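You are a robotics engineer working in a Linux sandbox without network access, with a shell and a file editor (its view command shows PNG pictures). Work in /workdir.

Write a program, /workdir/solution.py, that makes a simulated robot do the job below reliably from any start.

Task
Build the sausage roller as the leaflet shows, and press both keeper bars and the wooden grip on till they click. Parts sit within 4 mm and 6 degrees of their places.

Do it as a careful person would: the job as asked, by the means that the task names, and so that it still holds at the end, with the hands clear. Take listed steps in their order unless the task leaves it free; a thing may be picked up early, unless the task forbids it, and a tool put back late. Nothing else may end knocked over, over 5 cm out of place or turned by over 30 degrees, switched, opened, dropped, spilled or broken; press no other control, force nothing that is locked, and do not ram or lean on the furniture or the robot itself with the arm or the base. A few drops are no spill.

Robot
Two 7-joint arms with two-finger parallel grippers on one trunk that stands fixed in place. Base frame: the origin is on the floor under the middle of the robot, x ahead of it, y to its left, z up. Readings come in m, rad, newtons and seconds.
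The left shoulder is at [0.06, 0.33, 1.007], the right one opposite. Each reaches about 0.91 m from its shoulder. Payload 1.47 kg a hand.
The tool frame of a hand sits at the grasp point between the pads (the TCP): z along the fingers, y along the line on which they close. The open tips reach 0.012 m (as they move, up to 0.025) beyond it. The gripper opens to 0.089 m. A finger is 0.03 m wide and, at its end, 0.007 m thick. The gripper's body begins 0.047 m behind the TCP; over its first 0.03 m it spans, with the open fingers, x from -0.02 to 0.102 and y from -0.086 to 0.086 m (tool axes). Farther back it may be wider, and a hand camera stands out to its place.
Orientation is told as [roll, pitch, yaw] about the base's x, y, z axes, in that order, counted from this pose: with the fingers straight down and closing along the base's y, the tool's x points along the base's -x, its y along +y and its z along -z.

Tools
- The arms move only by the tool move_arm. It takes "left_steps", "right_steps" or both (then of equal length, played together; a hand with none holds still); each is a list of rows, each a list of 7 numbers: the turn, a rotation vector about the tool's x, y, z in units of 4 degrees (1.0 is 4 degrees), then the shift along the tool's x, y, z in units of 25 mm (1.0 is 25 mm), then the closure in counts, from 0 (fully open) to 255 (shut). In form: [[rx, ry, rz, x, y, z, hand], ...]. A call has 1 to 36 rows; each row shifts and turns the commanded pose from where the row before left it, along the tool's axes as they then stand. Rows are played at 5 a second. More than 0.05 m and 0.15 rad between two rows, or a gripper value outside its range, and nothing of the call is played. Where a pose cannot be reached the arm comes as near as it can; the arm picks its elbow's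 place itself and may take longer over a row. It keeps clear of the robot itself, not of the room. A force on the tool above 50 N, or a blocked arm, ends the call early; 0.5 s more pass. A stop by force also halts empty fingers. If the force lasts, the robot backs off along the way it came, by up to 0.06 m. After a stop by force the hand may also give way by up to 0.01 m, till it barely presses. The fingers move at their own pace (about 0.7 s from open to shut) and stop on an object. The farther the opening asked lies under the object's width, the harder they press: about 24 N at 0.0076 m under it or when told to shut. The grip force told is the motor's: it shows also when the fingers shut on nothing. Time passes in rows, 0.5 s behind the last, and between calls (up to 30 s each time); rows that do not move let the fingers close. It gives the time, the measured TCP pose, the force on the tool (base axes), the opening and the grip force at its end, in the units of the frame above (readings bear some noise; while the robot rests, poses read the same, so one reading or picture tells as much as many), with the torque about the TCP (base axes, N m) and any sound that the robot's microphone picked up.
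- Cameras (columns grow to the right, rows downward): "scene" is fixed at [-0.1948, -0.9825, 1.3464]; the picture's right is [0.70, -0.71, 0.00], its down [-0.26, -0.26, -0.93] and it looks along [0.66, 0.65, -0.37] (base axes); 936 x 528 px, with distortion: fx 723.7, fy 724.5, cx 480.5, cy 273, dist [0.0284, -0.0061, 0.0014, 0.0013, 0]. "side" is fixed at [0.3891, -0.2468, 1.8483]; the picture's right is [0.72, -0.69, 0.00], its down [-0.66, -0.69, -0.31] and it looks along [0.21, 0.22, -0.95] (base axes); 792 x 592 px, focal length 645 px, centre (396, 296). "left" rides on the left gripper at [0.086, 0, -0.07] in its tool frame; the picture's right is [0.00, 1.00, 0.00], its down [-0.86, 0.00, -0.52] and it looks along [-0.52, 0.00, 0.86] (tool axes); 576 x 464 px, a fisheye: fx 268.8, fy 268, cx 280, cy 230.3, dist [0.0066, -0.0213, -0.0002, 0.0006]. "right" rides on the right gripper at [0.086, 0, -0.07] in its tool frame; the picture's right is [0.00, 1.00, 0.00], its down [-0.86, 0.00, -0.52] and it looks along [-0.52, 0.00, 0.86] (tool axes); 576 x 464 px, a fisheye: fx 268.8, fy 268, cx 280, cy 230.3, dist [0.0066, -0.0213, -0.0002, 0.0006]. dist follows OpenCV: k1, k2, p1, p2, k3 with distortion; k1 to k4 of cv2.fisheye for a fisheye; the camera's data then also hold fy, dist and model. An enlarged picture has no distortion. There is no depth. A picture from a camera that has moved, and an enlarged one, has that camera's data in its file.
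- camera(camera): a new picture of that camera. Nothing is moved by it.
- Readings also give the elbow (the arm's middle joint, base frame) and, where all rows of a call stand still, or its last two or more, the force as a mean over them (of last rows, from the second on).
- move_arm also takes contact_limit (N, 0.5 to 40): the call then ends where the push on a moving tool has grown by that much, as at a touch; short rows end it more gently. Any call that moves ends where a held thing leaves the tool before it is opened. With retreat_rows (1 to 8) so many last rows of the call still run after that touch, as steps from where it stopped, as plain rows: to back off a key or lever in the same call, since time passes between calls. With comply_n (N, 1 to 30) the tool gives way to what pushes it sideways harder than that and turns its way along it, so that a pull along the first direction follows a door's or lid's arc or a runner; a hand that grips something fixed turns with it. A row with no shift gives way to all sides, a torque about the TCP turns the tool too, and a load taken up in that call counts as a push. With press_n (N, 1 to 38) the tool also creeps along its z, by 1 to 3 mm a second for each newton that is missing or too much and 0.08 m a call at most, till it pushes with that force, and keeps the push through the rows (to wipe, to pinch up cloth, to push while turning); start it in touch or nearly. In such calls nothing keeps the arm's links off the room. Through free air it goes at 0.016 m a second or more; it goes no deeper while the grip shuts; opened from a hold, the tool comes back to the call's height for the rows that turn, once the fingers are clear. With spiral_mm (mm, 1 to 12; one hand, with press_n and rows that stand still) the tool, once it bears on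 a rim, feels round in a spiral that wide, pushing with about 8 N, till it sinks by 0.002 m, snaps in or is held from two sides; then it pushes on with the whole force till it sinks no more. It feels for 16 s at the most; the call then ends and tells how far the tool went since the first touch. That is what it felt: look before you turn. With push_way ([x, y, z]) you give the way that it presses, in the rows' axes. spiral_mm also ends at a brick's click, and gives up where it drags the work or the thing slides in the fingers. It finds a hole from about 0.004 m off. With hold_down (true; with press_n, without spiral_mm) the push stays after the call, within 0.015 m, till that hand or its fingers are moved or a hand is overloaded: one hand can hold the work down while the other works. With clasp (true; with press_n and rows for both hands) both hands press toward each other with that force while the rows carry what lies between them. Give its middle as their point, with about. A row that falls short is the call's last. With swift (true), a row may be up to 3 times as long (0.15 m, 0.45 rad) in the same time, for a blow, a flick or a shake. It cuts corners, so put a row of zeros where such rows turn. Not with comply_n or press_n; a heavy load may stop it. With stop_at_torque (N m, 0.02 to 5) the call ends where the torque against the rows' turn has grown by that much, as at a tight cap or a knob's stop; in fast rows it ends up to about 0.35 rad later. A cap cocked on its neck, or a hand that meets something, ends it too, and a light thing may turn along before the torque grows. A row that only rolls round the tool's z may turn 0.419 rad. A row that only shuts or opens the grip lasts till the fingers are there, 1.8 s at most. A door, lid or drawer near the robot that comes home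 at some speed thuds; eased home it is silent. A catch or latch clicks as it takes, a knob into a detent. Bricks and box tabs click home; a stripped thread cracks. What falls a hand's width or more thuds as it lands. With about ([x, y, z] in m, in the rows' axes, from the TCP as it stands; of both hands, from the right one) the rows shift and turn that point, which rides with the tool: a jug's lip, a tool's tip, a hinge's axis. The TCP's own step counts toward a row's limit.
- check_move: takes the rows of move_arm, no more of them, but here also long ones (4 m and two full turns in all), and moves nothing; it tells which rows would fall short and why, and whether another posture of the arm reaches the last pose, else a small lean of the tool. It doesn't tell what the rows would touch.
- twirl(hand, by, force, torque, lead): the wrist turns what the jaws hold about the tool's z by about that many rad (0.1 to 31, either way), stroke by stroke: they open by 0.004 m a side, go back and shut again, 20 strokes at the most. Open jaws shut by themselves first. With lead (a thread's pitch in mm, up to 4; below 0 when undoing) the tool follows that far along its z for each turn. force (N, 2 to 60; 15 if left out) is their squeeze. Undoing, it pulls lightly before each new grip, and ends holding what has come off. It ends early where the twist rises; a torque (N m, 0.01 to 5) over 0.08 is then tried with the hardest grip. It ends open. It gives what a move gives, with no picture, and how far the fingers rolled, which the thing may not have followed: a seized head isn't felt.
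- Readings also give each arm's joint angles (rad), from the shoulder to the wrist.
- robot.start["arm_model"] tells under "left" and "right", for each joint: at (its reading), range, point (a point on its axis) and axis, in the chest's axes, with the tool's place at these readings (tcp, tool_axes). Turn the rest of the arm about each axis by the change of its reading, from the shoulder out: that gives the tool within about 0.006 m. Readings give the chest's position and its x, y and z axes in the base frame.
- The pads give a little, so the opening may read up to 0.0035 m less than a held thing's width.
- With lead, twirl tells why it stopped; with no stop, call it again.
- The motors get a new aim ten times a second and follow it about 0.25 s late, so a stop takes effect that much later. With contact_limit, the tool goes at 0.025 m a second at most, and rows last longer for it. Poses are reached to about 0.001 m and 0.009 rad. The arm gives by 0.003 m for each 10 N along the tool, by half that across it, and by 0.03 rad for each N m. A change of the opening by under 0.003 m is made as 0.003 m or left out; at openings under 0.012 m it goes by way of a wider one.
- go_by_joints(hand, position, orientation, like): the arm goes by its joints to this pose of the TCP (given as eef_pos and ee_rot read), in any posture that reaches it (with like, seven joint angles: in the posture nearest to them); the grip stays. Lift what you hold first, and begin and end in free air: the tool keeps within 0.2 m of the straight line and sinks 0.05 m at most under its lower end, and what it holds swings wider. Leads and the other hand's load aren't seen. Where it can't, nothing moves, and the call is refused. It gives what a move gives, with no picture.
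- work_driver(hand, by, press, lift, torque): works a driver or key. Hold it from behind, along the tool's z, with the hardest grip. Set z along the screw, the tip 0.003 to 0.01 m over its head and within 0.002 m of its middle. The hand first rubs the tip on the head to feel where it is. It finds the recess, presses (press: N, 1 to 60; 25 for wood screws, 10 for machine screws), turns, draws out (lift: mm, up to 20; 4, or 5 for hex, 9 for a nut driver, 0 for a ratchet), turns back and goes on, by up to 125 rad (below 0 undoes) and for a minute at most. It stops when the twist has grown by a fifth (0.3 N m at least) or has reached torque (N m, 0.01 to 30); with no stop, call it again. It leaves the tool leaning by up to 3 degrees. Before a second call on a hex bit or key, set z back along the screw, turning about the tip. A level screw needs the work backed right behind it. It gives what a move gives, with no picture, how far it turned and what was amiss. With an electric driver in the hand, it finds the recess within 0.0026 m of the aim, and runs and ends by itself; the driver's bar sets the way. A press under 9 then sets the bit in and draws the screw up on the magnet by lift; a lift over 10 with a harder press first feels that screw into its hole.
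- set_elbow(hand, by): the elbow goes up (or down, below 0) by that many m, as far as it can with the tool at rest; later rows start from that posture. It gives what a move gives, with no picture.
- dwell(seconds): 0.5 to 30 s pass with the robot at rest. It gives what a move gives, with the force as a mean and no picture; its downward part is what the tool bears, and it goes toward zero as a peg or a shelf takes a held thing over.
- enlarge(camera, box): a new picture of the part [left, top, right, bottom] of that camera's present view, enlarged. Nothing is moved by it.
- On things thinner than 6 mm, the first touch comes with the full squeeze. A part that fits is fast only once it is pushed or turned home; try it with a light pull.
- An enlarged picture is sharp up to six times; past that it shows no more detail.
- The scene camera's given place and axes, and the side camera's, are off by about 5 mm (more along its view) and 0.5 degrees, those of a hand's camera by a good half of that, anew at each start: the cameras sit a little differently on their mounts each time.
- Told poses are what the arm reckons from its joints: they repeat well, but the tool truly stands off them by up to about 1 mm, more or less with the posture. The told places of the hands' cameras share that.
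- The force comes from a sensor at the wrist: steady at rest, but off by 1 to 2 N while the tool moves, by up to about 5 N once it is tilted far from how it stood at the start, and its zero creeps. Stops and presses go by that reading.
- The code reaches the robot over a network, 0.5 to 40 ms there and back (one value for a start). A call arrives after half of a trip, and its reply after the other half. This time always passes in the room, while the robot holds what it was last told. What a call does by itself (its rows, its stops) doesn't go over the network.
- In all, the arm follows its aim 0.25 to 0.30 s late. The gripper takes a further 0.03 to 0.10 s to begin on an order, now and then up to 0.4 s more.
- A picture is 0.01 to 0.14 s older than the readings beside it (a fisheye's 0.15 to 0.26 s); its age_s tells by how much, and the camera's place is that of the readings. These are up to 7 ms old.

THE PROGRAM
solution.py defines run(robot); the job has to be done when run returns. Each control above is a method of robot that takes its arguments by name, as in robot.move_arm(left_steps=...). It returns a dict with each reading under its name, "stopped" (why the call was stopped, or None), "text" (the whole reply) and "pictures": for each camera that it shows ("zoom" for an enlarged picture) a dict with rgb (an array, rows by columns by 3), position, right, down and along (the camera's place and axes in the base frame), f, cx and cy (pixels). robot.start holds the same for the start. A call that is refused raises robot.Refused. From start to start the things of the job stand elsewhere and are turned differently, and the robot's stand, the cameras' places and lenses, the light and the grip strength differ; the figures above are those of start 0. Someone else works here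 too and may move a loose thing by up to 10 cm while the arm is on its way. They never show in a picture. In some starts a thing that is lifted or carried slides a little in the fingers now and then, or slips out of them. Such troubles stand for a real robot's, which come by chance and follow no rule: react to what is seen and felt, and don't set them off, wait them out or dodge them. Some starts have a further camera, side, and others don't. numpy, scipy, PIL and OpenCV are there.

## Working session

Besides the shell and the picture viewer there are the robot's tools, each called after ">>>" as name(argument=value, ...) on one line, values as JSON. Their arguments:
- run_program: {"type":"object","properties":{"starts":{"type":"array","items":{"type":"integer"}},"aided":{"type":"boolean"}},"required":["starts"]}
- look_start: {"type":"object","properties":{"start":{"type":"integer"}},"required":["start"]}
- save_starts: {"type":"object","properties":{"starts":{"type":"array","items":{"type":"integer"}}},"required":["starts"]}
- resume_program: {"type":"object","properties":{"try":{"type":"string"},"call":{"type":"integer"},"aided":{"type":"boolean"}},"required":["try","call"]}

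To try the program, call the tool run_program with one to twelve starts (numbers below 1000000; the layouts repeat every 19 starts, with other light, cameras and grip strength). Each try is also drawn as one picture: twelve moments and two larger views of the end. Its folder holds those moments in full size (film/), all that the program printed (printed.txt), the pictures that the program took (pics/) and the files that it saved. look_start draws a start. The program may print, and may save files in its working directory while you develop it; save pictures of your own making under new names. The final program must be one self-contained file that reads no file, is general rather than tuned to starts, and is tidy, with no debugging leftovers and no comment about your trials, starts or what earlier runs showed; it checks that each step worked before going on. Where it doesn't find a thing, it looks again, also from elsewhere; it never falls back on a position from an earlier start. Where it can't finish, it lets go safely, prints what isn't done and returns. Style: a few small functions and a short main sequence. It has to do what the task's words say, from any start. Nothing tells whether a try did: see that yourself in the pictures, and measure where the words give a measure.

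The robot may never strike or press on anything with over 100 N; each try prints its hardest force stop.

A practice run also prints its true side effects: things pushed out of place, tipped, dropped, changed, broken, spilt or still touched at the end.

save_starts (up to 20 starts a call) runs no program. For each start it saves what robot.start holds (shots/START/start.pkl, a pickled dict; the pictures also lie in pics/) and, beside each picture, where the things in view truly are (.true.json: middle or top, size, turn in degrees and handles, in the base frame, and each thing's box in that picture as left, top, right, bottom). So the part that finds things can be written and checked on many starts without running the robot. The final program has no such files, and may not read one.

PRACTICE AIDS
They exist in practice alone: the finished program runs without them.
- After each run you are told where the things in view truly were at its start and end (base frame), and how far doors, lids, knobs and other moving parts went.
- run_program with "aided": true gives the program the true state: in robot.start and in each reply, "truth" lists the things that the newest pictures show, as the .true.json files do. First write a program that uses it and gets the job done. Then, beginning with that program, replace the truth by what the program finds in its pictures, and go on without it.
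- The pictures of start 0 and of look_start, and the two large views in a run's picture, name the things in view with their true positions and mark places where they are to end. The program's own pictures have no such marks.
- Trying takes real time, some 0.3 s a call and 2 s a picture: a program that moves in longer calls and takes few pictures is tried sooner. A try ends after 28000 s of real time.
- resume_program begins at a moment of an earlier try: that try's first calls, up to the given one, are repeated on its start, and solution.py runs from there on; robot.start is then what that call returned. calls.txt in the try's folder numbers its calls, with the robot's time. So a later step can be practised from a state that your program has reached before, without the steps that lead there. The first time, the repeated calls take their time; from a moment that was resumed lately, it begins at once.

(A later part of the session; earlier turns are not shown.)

```bash
cd /workdir; cp -r src src_021; for s in 2 16 25 32; do echo "== $s"; python sm.py 021_start$s | cut -c1-150; done
```

```text
== 2
  #42 LOOSE 0 10 grip(569,232,755|-4,-5,113)0.80P
   PICK rail(667,373,763|0,0,-0) #48 T(668,375,764|y0 t0)
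   PRETEND upside down
   PRESS_HOME bar(675,-20,791|0,0,-2) #301
   SHIFT bar(667,283,750|180,0,-0) #306
   HAND_OVER #313
   SET_DOWN #329
   HAND_OVER #341
   PRESS_HOME bar(683,142,791|0,0,-2) #383
   SHIFT bar(683,142,791|-180,0,-2) #390
   HAND_OVER #397
   SET_DOWN #414
   HAND_OVER #426
   PRESS_HOME bar(683,143,791|0,0,-2) #467
   HAND_OVER #478
   PRESS_HOME grip(673,-67,777|101,-89,165) #507
== 16
  #43 LOOSE 0 10 grip(621,150,757|9,-9,166)0.78P
   PICK rail(667,280,763|0,0,176) #49 T(667,281,764|y-4 t0)
#113 the right arm did not arrive (stopped in row 6 (right hand): the held thing left the tool; the command
  #134 LOOSE 2 8 grip(621,150,757|12,-8,167)0.77P roller(567,-412,754|3,1,107)0.60P
   PICK roller(567,-412,754|3,1,107) #140 T(569,-413,756|y-73 t18)
#258 the right arm did not arrive (stopped in row 8 (right hand): the held thing left the tool; the command
  #283 LOOSE 6 4 grip(621,150,756|11,-8,167)0.79P roller(745,-383,757|7,-2,108)0.63P
   PICK roller(745,-383,757|7,-2,108) #286 T(746,-384,757|y-72 t11)
   PRETEND upside down
   PRESS_HOME bar(676,-143,790|0,0,14) #351
   SHIFT bar(664,235,750|-180,0,176) #356
   HAND_OVER #363
   SET_DOWN #379
   HAND_OVER #391
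#394 a part does not come up
  #408 LOOSE 8 2 grip(621,149,756|-7,-8,167)0.79P
   PICK bar(719,-275,746|90,0,-0) #410 T(721,-276,747|y178 t90)
   HAND_OVER #417
   PICK bar(580,-2,851|44,0,-179) #422 T(579,-3,852|y-90 t135)
   PRESS_HOME bar(636,14,791|0,0,14) #457
   SHIFT bar(636,14,791|-180,0,14) #464
   HAND_OVER #471
   SET_DOWN #487
   HAND_OVER #499
   PRESS_HOME bar(636,14,791|0,0,14) #539
#545 a grip cannot be grasped
   SHIFT grip(613,152,747|-44,-10,170) #547
   SLIDE grip(613,152,747|-44,-10,170) #547
   DRAG grip(613,152,747|-44,-10,170) #547
  #564 LOOSE 9 1
   PICK grip(608,153,757|0,-2,170) #566 T(608,154,757|y82 t87)
   HAND_OVER #573
#575 the left arm did not arrive (stopped in row 16 (left hand): the held thing left the tool; the commande
  #586 LOOSE 9 1
   PICK grip(629,153,756|0,-2,-138) #588 T(630,154,757|y131 t86)
   HAND_OVER #594
   PICK grip(640,153,851|0,-46,-89) #598 T(640,153,852|y179 t45)
   PRESS_HOME grip(688,-188,777|-18,-89,-57) #625
== 25
  #41 LOOSE 0 10 roller(559,-252,753|0,0,83)0.74P roller(662,-263,750|-5,-1,83)0.73P roller(715,-269,751|-7,-1,83)0.72P roller(610,-257,751|6,-1,83)0.
   PICK rail(654,492,763|0,0,1) #47 T(655,493,764|y2 t0)
#178 INJECTED DROP of a roller
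  #197 LOOSE 4 6 grip(755,194,752|19,-1,-6)0.81P
   PICK roller(663,-257,754|0,0,83) #201 T(664,-258,755|y-96 t34)
#266 INJECTED DROP of a roller
  #336 LOOSE 6 4 roller(603,22,773|11,22,89)0.75P grip(755,194,751|11,-1,-5)0.80P
   PICK roller(603,22,773|11,22,89) #336 T(604,23,775|y-91 t92)
   PRESS_HOME bar(684,-25,791|0,0,2) #389
#404 the left arm did not arrive (stopped in row 4 (left hand): the held thing left the tool; the commanded
  #417 LOOSE 8 2
   PICK bar(657,357,750|0,0,2) #420 T(658,358,751|y-88 t0)
#430 INJECTED DROP of a bar
  #441 LOOSE 8 2 grip(754,195,752|11,0,-6)0.78P
   PICK bar(657,358,750|0,0,2) #444 T(658,359,751|y-87 t0)
#454 INJECTED DROP of a bar
  #465 LOOSE 8 2
   PICK bar(670,245,746|0,0,2) #468 T(671,246,747|y93 t180)
   PRESS_HOME bar(677,138,792|0,0,2) #493
   SHIFT bar(677,138,792|-180,0,2) #500
   HAND_OVER #507
   SET_DOWN #523
   HAND_OVER #535
   PRESS_HOME bar(678,137,791|0,0,2) #572
   HAND_OVER #583
   PRESS_HOME grip(685,-73,777|110,-90,161) #616
== 32
  #41 LOOSE 0 10 rail(717,354,763|-2,0,174)0.89P grip(663,227,757|8,-6,157)0.78P bar(712,308,750|2,0,174)0.95P
   PICK rail(717,354,763|-2,0,174) #47 T(717,354,764|y-6 t0)
#82 INJECTED DROP of a rail
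  #106 LOOSE 0 9 grip(663,227,756|7,-6,158)0.78P bar(713,309,762|6,-6,173)0.93P rail(711,168,759|4,0,174)0.73P
   SHIFT rail(711,168,759|4,0,174) #112
   SLIDE rail(711,168,759|4,0,174) #112
   DRAG rail(711,168,759|4,0,174) #112
  #135 LOOSE 0 9 grip(662,228,757|9,-6,157)0.78P
   SHIFT rail(710,149,741|89,0,-5) #141
   SLIDE rail(710,149,741|89,0,-5) #141
   DRAG rail(710,149,741|89,0,-5) #141
  #165 LOOSE 0 9 grip(663,228,757|6,-6,157)0.77P bar(713,309,759|4,-4,173)0.95P
   SHIFT rail(640,159,741|89,0,-5) #171
   SLIDE rail(640,159,741|89,0,-5) #171
   DRAG rail(640,159,741|89,0,-5) #171
  #216 LOOSE 0 9 grip(662,227,757|5,-6,157)0.78P bar(713,309,758|4,-4,173)0.95P
   SHIFT rail(640,149,741|89,0,-6) #216
   SLIDE rail(640,149,741|89,0,-6) #216
   DRAG rail(640,149,741|89,0,-6) #216
  #259 LOOSE 0 9 grip(663,227,757|26,-6,157)0.79P bar(713,309,761|4,-5,173)0.95P
   PICK rail(645,144,742|89,0,-6) #259 T(647,144,742|y-6 t90)
#260 a rail cannot be grasped
   SHIFT rail(646,144,740|82,0,-6) #263
   SLIDE rail(646,144,740|82,0,-6) #263
   DRAG rail(646,144,740|82,0,-6) #263
  #308 LOOSE 0 9 grip(659,227,757|7,-7,158)0.81P
   SHIFT rail(634,163,742|89,0,-5) #308
   SLIDE rail(634,163,742|89,0,-5) #308
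   DRAG rail(634,163,742|89,0,-5) #308
  #353 LOOSE 0 9 grip(659,227,757|-15,-7,158)0.80P
   PICK rail(633,148,742|89,0,-6) #353 T(634,148,742|y-6 t90)
#354 a rail cannot be grasped
   SHIFT rail(634,148,741|89,0,-6) #357
   SLIDE rail(634,148,741|89,0,-6) #357
   DRAG rail(634,148,741|89,0,-6) #357
  #381 LOOSE 0 9 grip(659,227,757|27,-7,158)0.80P
   PICK rail(645,137,742|90,0,-5) #387 T(646,138,742|y-5 t90)
   HAND_OVER #394
   PICK rail(640,138,849|43,0,-0) #399 T(640,138,850|y0 t45)
#413 INJECTED DROP of a rail
  #455 LOOSE 0 9 rail(690,58,764|0,0,170)0.82P grip(659,227,757|52,-7,158)0.81P
   PICK rail(690,58,764|0,0,170) #455 T(691,58,765|y-9 t0)
#628 INJECTED DROP of a bar
  #655 LOOSE 7 3 grip(659,227,756|26,-6,158)0.79P bar(700,85,748|0,1,172)0.95P
   PICK bar(700,85,748|0,1,172) #655 T(701,84,752|y83 t180)
   PRESS_HOME bar(688,-115,791|0,0,173) #716
   SHIFT bar(688,-115,791|-180,0,173) #723
   HAND_OVER #730
#733 INJECTED DROP of a bar
  #753 LOOSE 7 3 grip(659,227,756|-14,-6,158)0.78P
   PICK bar(674,-173,746|-90,0,175) #755 T(674,-173,747|y85 t90)
   HAND_OVER #762
   PICK bar(639,-171,851|-45,0,179) #767 T(639,-171,852|y-90 t45)
   PRESS_HOME bar(688,-116,791|0,0,173) #832
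   PRESS_HOME bar(707,48,790|0,0,174) #866
   HAND_OVER #877
#895 INJECTED DROP of a grip
  #908 LOOSE 9 1 grip(647,108,775|-50,-34,125)0.66P
   PICK grip(647,108,775|-50,-34,125) #912 T(654,89,754|y-119 t87)
#913 a grip cannot be grasped
   SHIFT grip(653,89,751|-68,-3,147) #915
   SLIDE grip(653,89,751|-68,-3,147) #915
   DRAG grip(653,89,751|-68,-3,147) #915
  #942 LOOSE 9 1
   PICK grip(638,101,752|0,-2,155) #942 T(639,101,753|y54 t86)
   HAND_OVER #948
   PICK grip(641,102,851|-25,-44,-89) #952 T(641,103,851|y78 t44)
#965 INJECTED DROP of a grip
  #986 LOOSE 9 1 grip(664,105,751|6,-6,175)0.80P
   PICK grip(664,105,751|6,-6,175) #986 T(664,104,754|y83 t87)
   HAND_OVER #992
   PICK grip(640,105,851|25,-44,-90) #996 T(640,105,851|y152 t44)
   PRESS_HOME grip(712,94,777|151,-90,-67) #1020
```

```bash
cd /workdir && for s in 10 31; do echo "== $s"; python sm.py 021_start$s | cut -c1-150; done
```

```text
== 10
  #38 LOOSE 0 10 grip(696,184,777|-61,-88,111)0.88P roller(621,-358,752|-6,0,91)0.76P
   SLIDE frame(710,-59,740|0,0,172) #44
   PICK frame(710,-59,740|0,0,172) #44 T(685,-57,767|y172 t0)
  #76 LOOSE 0 10 grip(696,184,777|99,-88,112)0.88P
   PICK rail(687,367,764|0,0,2) #82 T(688,367,764|y3 t0)
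   HAND_OVER #89
   PICK rail(640,201,851|0,0,-90) #94 T(640,199,851|y-90 t1)
#109 INJECTED DROP of a rail
  #154 LOOSE 0 10 grip(695,184,778|-63,-88,109)0.88P rail(723,5,763|0,-2,84)0.79P
   PICK rail(723,5,763|0,-2,84) #154 T(724,6,764|y-95 t2)
#166 INJECTED DROP of a rail
  #212 LOOSE 0 10 grip(696,184,777|102,-88,109)0.88P rail(688,215,773|59,6,6)0.65P
   PICK rail(688,215,773|59,6,6) #212 T(690,322,764|y3 t0)
#213 a rail cannot be grasped
   PICK rail(689,322,764|0,0,2) #216 T(690,322,764|y3 t0)
   HAND_OVER #225
   PICK rail(639,199,850|0,0,-90) #230 T(640,199,850|y-90 t0)
   SHIFT rail(674,207,755|54,-3,-2) #262
   SLIDE rail(674,207,755|54,-3,-2) #262
   DRAG rail(674,207,755|54,-3,-2) #262
  #314 LOOSE 0 9 grip(709,166,777|-107,-88,115)0.85P rail(705,5,748|102,2,-94)0.71P
   HAND_OVER #321
#323 the left arm did not arrive (stopped in row 4 (left hand): the held thing left the tool; the commanded
#329 the left arm did not arrive (None)
  #376 LOOSE 0 9 grip(709,166,777|-70,-88,115)0.84P rail(720,7,750|106,1,-93)0.72P
   PICK rail(720,7,750|106,1,-93) #376 T(721,7,746|y-93 t90)
#385 a rail cannot be grasped
   PICK rail(720,8,743|81,2,-93) #388 T(721,7,746|y-93 t90)
   HAND_OVER #395
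   PICK rail(641,8,850|46,0,0) #400 T(641,8,852|y0 t52)
#492 a rail does not go into its seat
   SET_DOWN #494
  #520 LOOSE 0 9 grip(709,166,777|-64,-88,115)0.85P
   PICK rail(721,-226,759|0,0,0) #527 T(721,-225,760|y0 t0)
#600 INJECTED DROP of a roller
  #707 LOOSE 3 7 grip(709,166,777|-106,-88,114)0.85P roller(686,223,773|-2,-3,170)0.42P
   PICK roller(724,-355,754|0,0,91) #707 T(724,-354,755|y-88 t3)
#748 the right arm did not arrive (None)
   SET_DOWN #750
#753 INJECTED DROP of a roller
  #850 LOOSE 4 6 grip(709,166,777|-64,-88,115)0.83P roller(599,-41,798|-12,-1,83)0.56P
   PICK roller(775,-354,754|0,0,92) #850 T(775,-353,755|y-88 t34)
#861 the right arm did not arrive (None)
   SET_DOWN #863
  #967 LOOSE 4 6 grip(709,166,776|113,-88,117)0.84P roller(672,-66,777|-9,-11,152)0.52P
   PICK roller(672,-66,777|-9,-11,152) #967 T(687,-69,789|y-18 t34)
   PRESS_HOME bar(764,-69,790|0,0,-97) #1088
   PRESS_HOME bar(601,-46,791|0,0,-96) #1141
#1155 INJECTED DROP of a grip
  #1174 LOOSE 9 1 grip(712,92,751|-18,-5,-152)0.83P
   PICK grip(712,92,751|-18,-5,-152) #1174 T(713,92,753|y107 t86)
   HAND_OVER #1183
   PICK grip(639,94,851|-24,-45,-90) #1187 T(639,93,852|y114 t47)
#1202 INJECTED DROP of a grip
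  #1219 LOOSE 9 1 grip(571,19,754|25,2,151)0.87P
   SHIFT grip(571,19,754|25,2,151) #1219
   PICK grip(571,19,754|25,2,151) #1219 T(572,19,755|y62 t93)
   SET_DOWN #1225
#1227 the left arm did not arrive (stopped in row 3 (left hand): the held thing left the tool; the commanded
  #1266 LOOSE 9 0
#1266 no grip was found
EXC
== 31
  #42 LOOSE 0 10 grip(748,175,755|0,-1,-22)0.85P
   PICK rail(715,313,763|0,0,178) #48 T(717,314,764|y-2 t0)
#86 INJECTED DROP of a rail
  #133 LOOSE 0 9
   PICK rail(691,68,759|0,0,4) #133 T(693,69,760|y5 t0)
#143 INJECTED DROP of a rail
  #186 LOOSE 0 9
   PICK rail(693,66,759|0,0,4) #186 T(695,67,760|y5 t0)
#224 INJECTED DROP of a roller
  #264 LOOSE 2 8 roller(757,-63,775|-8,20,71)0.86P
   PICK roller(757,-63,775|-8,20,71) #264 T(759,-63,776|y72 t22)
   PRESS_HOME bar(703,-114,791|0,0,4) #447
#462 INJECTED DROP of a bar
  #473 LOOSE 8 2
   PICK bar(712,264,750|0,0,178) #476 T(714,265,751|y-91 t0)
   PRESS_HOME bar(690,48,791|0,0,5) #528
   HAND_OVER #539
#558 INJECTED DROP of a grip
  #575 LOOSE 9 1 grip(653,-58,799|-60,18,-176)0.82P
   PICK grip(653,-58,799|-60,18,-176) #575 T(655,-58,799|y-95 t108)
   HAND_OVER #581
   PICK grip(638,-58,850|-49,-44,-90) #585 T(639,-59,850|y20 t47)
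   PRESS_HOME grip(707,-162,778|130,-89,144) #609
```

```bash
cd /workdir && grep -n -i "force\|50 N" runs/021_start25/log.txt | grep -v "^.*fit" | cut -c1-260 | head; echo; grep -n -B14 -A4 "does not come up" runs/021_start16/log.txt | cut -c1-220
```

```text
842:  #622 t1068 r n8 (678.9,-78.2,836.0|0.0,0.6,-157.4) w0.0 F[-0.4 -0.4  1.4] q31,47,-14,70,11,62,-6 press37 push_[-0.003999989333341866, 2.168404344971009e-19, 0.9999920000106668] stopped in row 3 (right hand): the force on the tool passed its limit at 50 N
843:  #623 t1071 r n11 (679.2,-77.6,880.2|0.1,0.6,-157.4) w0.0 F[ 0.2  0.1 -0.2] q30,45,-14,66,10,68,-5   {'stops so far': '1, the hardest at 50 N'} stops so far: 1, the hardest at 50 N
845:  #624 t1072 l n1 (572.4,349.6,981.2|-0.1,25.0,180.0) w88.9 F[ 0.  -1.3 -0.1] q-1,-7,0,132,1,30,-3   {'stops so far': '1, the hardest at 50 N'} stops so far: 1, the hardest at 50 N
846:  #625 t1073 r n1 (679.2,-77.6,880.1|0.1,0.6,-157.4) w0.0 F[ 0.2  0.1 -0.3] q30,45,-14,66,10,68,-5   {'stops so far': '1, the hardest at 50 N'} stops so far: 1, the hardest at 50 N
848:  #626 t1074 r n2 (679.2,-77.6,880.1|0.1,0.6,-157.4) w8.2 F[ 0.   0.2 -0.4] q30,45,-14,66,10,68,-5   {'stops so far': '1, the hardest at 50 N'} stops so far: 1, the hardest at 50 N
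849:  #627 t1076 r n8 (678.3,-77.7,925.4|0.1,0.6,-157.4) w8.2 F[ 0.2 -0.1 -0.1] q30,43,-14,61,10,74,-5   {'stops so far': '1, the hardest at 50 N'} stops so far: 1, the hardest at 50 N
850:  #628 t1077 r n1 (678.3,-77.7,925.3|0.1,0.6,-157.4) w8.2 F[ 0.1 -0.1 -0.2] q30,43,-14,61,10,74,-5   {'stops so far': '1, the hardest at 50 N'} stops so far: 1, the hardest at 50 N
851:  #629 t1080 r n12 (571.7,-350.0,979.6|-0.1,25.0,179.9) w88.5 F[ 0.4  0.  -0.5] q24,-8,-26,132,-4,30,1   {'stops so far': '1, the hardest at 50 N'} stops so far: 1, the hardest at 50 N

587-  #384 t660 r n8 (702.0,-275.0,811.5|0.1,15.2,179.9) w29.7 F[0.2 0.  0.1] q7,34,-3,100,0,29,5    
588-INSTALL bar #384
589-PICK bar(720.0,-275.0,747.0|-90.0,-0.0,180.0) #384
590-  #385 t667 r n10 (699.8,-275.3,812.8|0.0,-0.3,179.9) w29.7 F[ 0.3 -0.3  0.1] q6,43,-2,80,1,56,4    
591-    locate [386, 387, 388] bar (719.3,-275.4,746.7|-90.0,0.1,179.9) from (720.0,-275.0,747.0|-90.0,-0.0,180.0) 0.89 
592-  #389 t671 r n4 (699.9,-275.4,797.3|0.0,-0.3,179.9) w23.5 F[-0.1 -0.3  0.1] q6,44,-2,80,1,55,4    
593-  #390 t674 r n13 (699.3,-275.1,767.8|0.2,0.2,179.9) w23.5 F[ 0.3 -0.3  0.5] q6,46,-2,81,1,50,4 conta5   
594-    short 0.2
595-  #391 t675 r n2 (699.5,-274.8,767.8|0.0,0.4,179.9) w14.0 F[ 0.5 -0.1  0.5] q6,46,-1,82,1,50,4    
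596-HAND_OVER #391
597-  #392 t677 r n4 (699.7,-275.1,793.3|0.0,0.4,179.9) w5.6 F[ 0.1 -0.3  0.5] q6,44,-2,81,1,53,4 conta8 stopped in row 4 (right hand): the held thing left the tool; the commanded pose is now the measured one  
598-LET_GO 13.6 #392
599-  #393 t678 r n2 (699.6,-275.1,793.3|0.0,0.4,179.9) w13.7 F[ 0.3 -0.3  0.2] q6,44,-2,81,1,53,4    
600-  #394 t680 r n8 (699.4,-275.3,838.3|0.0,0.4,179.9) w13.7 F[ 0.2 -0.2  0.3] q6,40,-2,80,1,58,4    
601:TROUBLE a part does not come up
602-WITHDRAW #394
603-  #395 t680 l n1 (571.7,349.6,980.5|0.3,24.9,-179.8) w88.8 F[ 0.   0.3 -0.2] q-16,-7,13,132,5,30,-6    
604-  #396 t681 r n1 (699.4,-275.3,838.3|0.0,0.4,179.9) w13.7 F[ 0.3 -0.3  0.3] q6,40,-2,80,1,58,4    
605-LET_GO 21.700000000000003 #396
```

```bash
cd /workdir && grep -n -B6 "did not arrive (None)" runs/021_start10/log.txt | cut -c1-260; grep -n -A22 "^SHIFT grip" runs/021_start10/log.txt | cut -c1-200
```

```text
449-  #325 t865 l n1 (691.2,-4.7,889.9|2.4,7.4,88.7) w31.6 F[ 0.6 -0.4 -0.4] q20,64,15,32,-6,83,-63    
450-LET_GO 39.6 #325
451-  #326 t866 l n2 (691.2,-4.7,889.9|2.4,7.4,88.7) w38.9 F[ 0.6 -0.7 -0.3] q20,64,15,32,-6,83,-63    
452-  #327 t868 l n8 (687.6,3.0,929.0|2.3,7.4,88.7) w38.9 F[ 0.7 -0.4 -0.1] q21,65,15,22,-6,91,-63    
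453-  #328 t869 l n2 (687.5,3.2,928.9|2.3,7.4,88.7) w38.9 F[ 0.7 -0.3  0. ] q21,65,15,22,-6,91,-63    
454-  #329 t870 l n4 (687.4,2.8,929.8|2.3,7.4,88.7) w38.9 F[ 0.7  0.  -0.2] q22,66,15,21,-6,92,-63    
455:TROUBLE the left arm did not arrive (None)
--
1043-    short 0.6
1044-  #744 t1628 r n2 (775.8,-352.5,772.7|-0.1,0.2,92.2) w22.1 F[-0.5  0.4 -0.1] q4,69,-15,41,14,70,81    
1045-  #745 t1630 r n4 (776.0,-353.3,797.7|-0.1,0.2,92.2) w22.1 F[ 0.5  0.3 -1.1] q3,67,-15,40,14,72,81 conta8   
1046-  #746 t1635 r n20 (684.9,-59.9,827.3|-10.2,0.4,173.0) w22.1 F[-1.9 -0.1  9.1] q17,46,4,74,7,54,23    
1047-  #747 t1636 r n2 (684.8,-60.1,827.2|-10.2,0.4,173.0) w22.1 F[-2.1 -0.4  9.1] q17,46,4,74,7,54,23    
1048-  #748 t1637 r n4 (684.6,-60.5,826.9|-10.5,0.6,172.9) w22.1 F[-3.4  0.1 18.3] q17,46,4,74,7,53,23    
1049:TROUBLE the right arm did not arrive (None)
--
1186-    short -0.1
1187-  #857 t1865 r n2 (775.4,-353.6,772.0|-0.3,-0.2,92.0) w21.6 F[0.  0.4 0.2] q4,68,-16,42,16,69,80    
1188-  #858 t1866 r n4 (775.2,-353.5,797.4|-0.3,-0.2,92.0) w21.6 F[ 0.1  0.3 -0.9] q4,66,-16,42,15,72,80 conta8   
1189-  #859 t1871 r n20 (683.3,-57.9,827.6|-10.4,0.2,173.2) w21.6 F[-0.8  1.   8.6] q20,46,1,74,10,55,22    
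1190-  #860 t1872 r n2 (683.3,-57.9,827.6|-10.4,0.2,173.2) w21.6 F[-0.8  1.   8.6] q20,46,1,74,10,55,22    
1191-  #861 t1873 r n4 (683.7,-56.3,827.2|-10.5,0.1,173.3) w21.6 F[-3.   3.4 19.8] q20,46,1,73,10,55,22    
1192:TROUBLE the right arm did not arrive (None)
1685:SHIFT grip(571.3,19.0,754.3|25.3,2.0,151.8) #1219
1686-PICK grip(571.3,19.0,754.3|25.3,2.0,151.8) #1219
1687-  #1220 t2540 l n16 (541.1,4.0,812.8|-28.5,28.9,137.9) w28.8 F[0.5 0.7 0.2] q22,25,18,118,-84,33,74    
1688-    locate [1221, 1222] grip (570.9,19.1,754.8|6.6,5.6,150.0) from (571.3,19.0,754.3|25.3,2.0,151.8) 0.77 P
1689-  #1223 t2550 l n4 (549.8,12.5,803.1|-22.3,33.8,139.2) w28.8 F[0.6 0.4 0.3] q19,26,16,119,-95,24,85    
1690-  #1224 t2554 l n13 (568.3,11.1,780.2|-22.4,33.8,139.2) w28.8 F[0.3 0.6 0. ] q19,31,15,114,-99,23,87 conta5   
1691-    short 0.2
1692-  #1225 t2555 l n2 (568.3,11.1,780.2|-22.4,33.8,139.2) w25.2 F[0.4 0.5 0.2] q19,31,15,114,-99,23,87    
1693-SET_DOWN #1225
1694-  #1226 t2559 l n4 (567.7,11.2,804.0|-22.1,33.6,139.2) w25.2 F[-0.8 -0.7 -3.3] q18,28,15,116,-93,23,81 conta8   
1695-  #1227 t2561 l n18 (578.6,37.3,853.9|-20.7,33.7,142.3) w14.8 F[0.8 0.4 0.4] q13,20,16,119,-81,21,70  stopped in row 3 (left hand): the held thing left the tool; the commanded pose is now the mea
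1696-TROUBLE the left arm did not arrive (stopped in row 3 (left hand): the held thing left the tool; the commanded pose is now the measured one)
1697-WITHDRAW #1227
1698-  #1228 t2561 r n1 (571.3,-350.2,980.2|-0.2,25.1,179.8) w88.8 F[0.4 0.7 0.4] q0,-7,-3,132,1,29,-3    
1699-  #1229 t2562 l n1 (578.6,37.2,853.9|-20.7,33.6,142.2) w14.8 F[0.6 0.5 0.2] q13,20,16,119,-81,21,70    
1700-LET_GO 22.8 #1229
1701-  #1230 t2563 l n2 (578.6,37.2,853.9|-20.7,33.6,142.3) w22.7 F[0.9 0.5 0.2] q13,20,16,119,-81,21,70    
1702-  #1231 t2566 l n8 (550.4,39.3,888.9|-20.7,33.6,142.3) w22.7 F[0.6 0.7 0.1] q13,12,19,125,-73,21,64    
1703-  #1232 t2566 l n1 (550.5,39.0,889.8|-20.7,33.6,142.3) w22.7 F[ 0.5  0.8 -0.1] q13,12,19,125,-73,21,64    
1704-  #1233 t2569 l n13 (570.7,349.7,980.5|0.0,25.2,-180.0) w88.5 F[0.5 0.7 0. ] q-1,-7,0,132,1,29,-3    
1705-SURVEY #1233
1706-    detect 1234 rail tray (696,270,740|4)0.73
1707-    detect 1234 roller tray 
```

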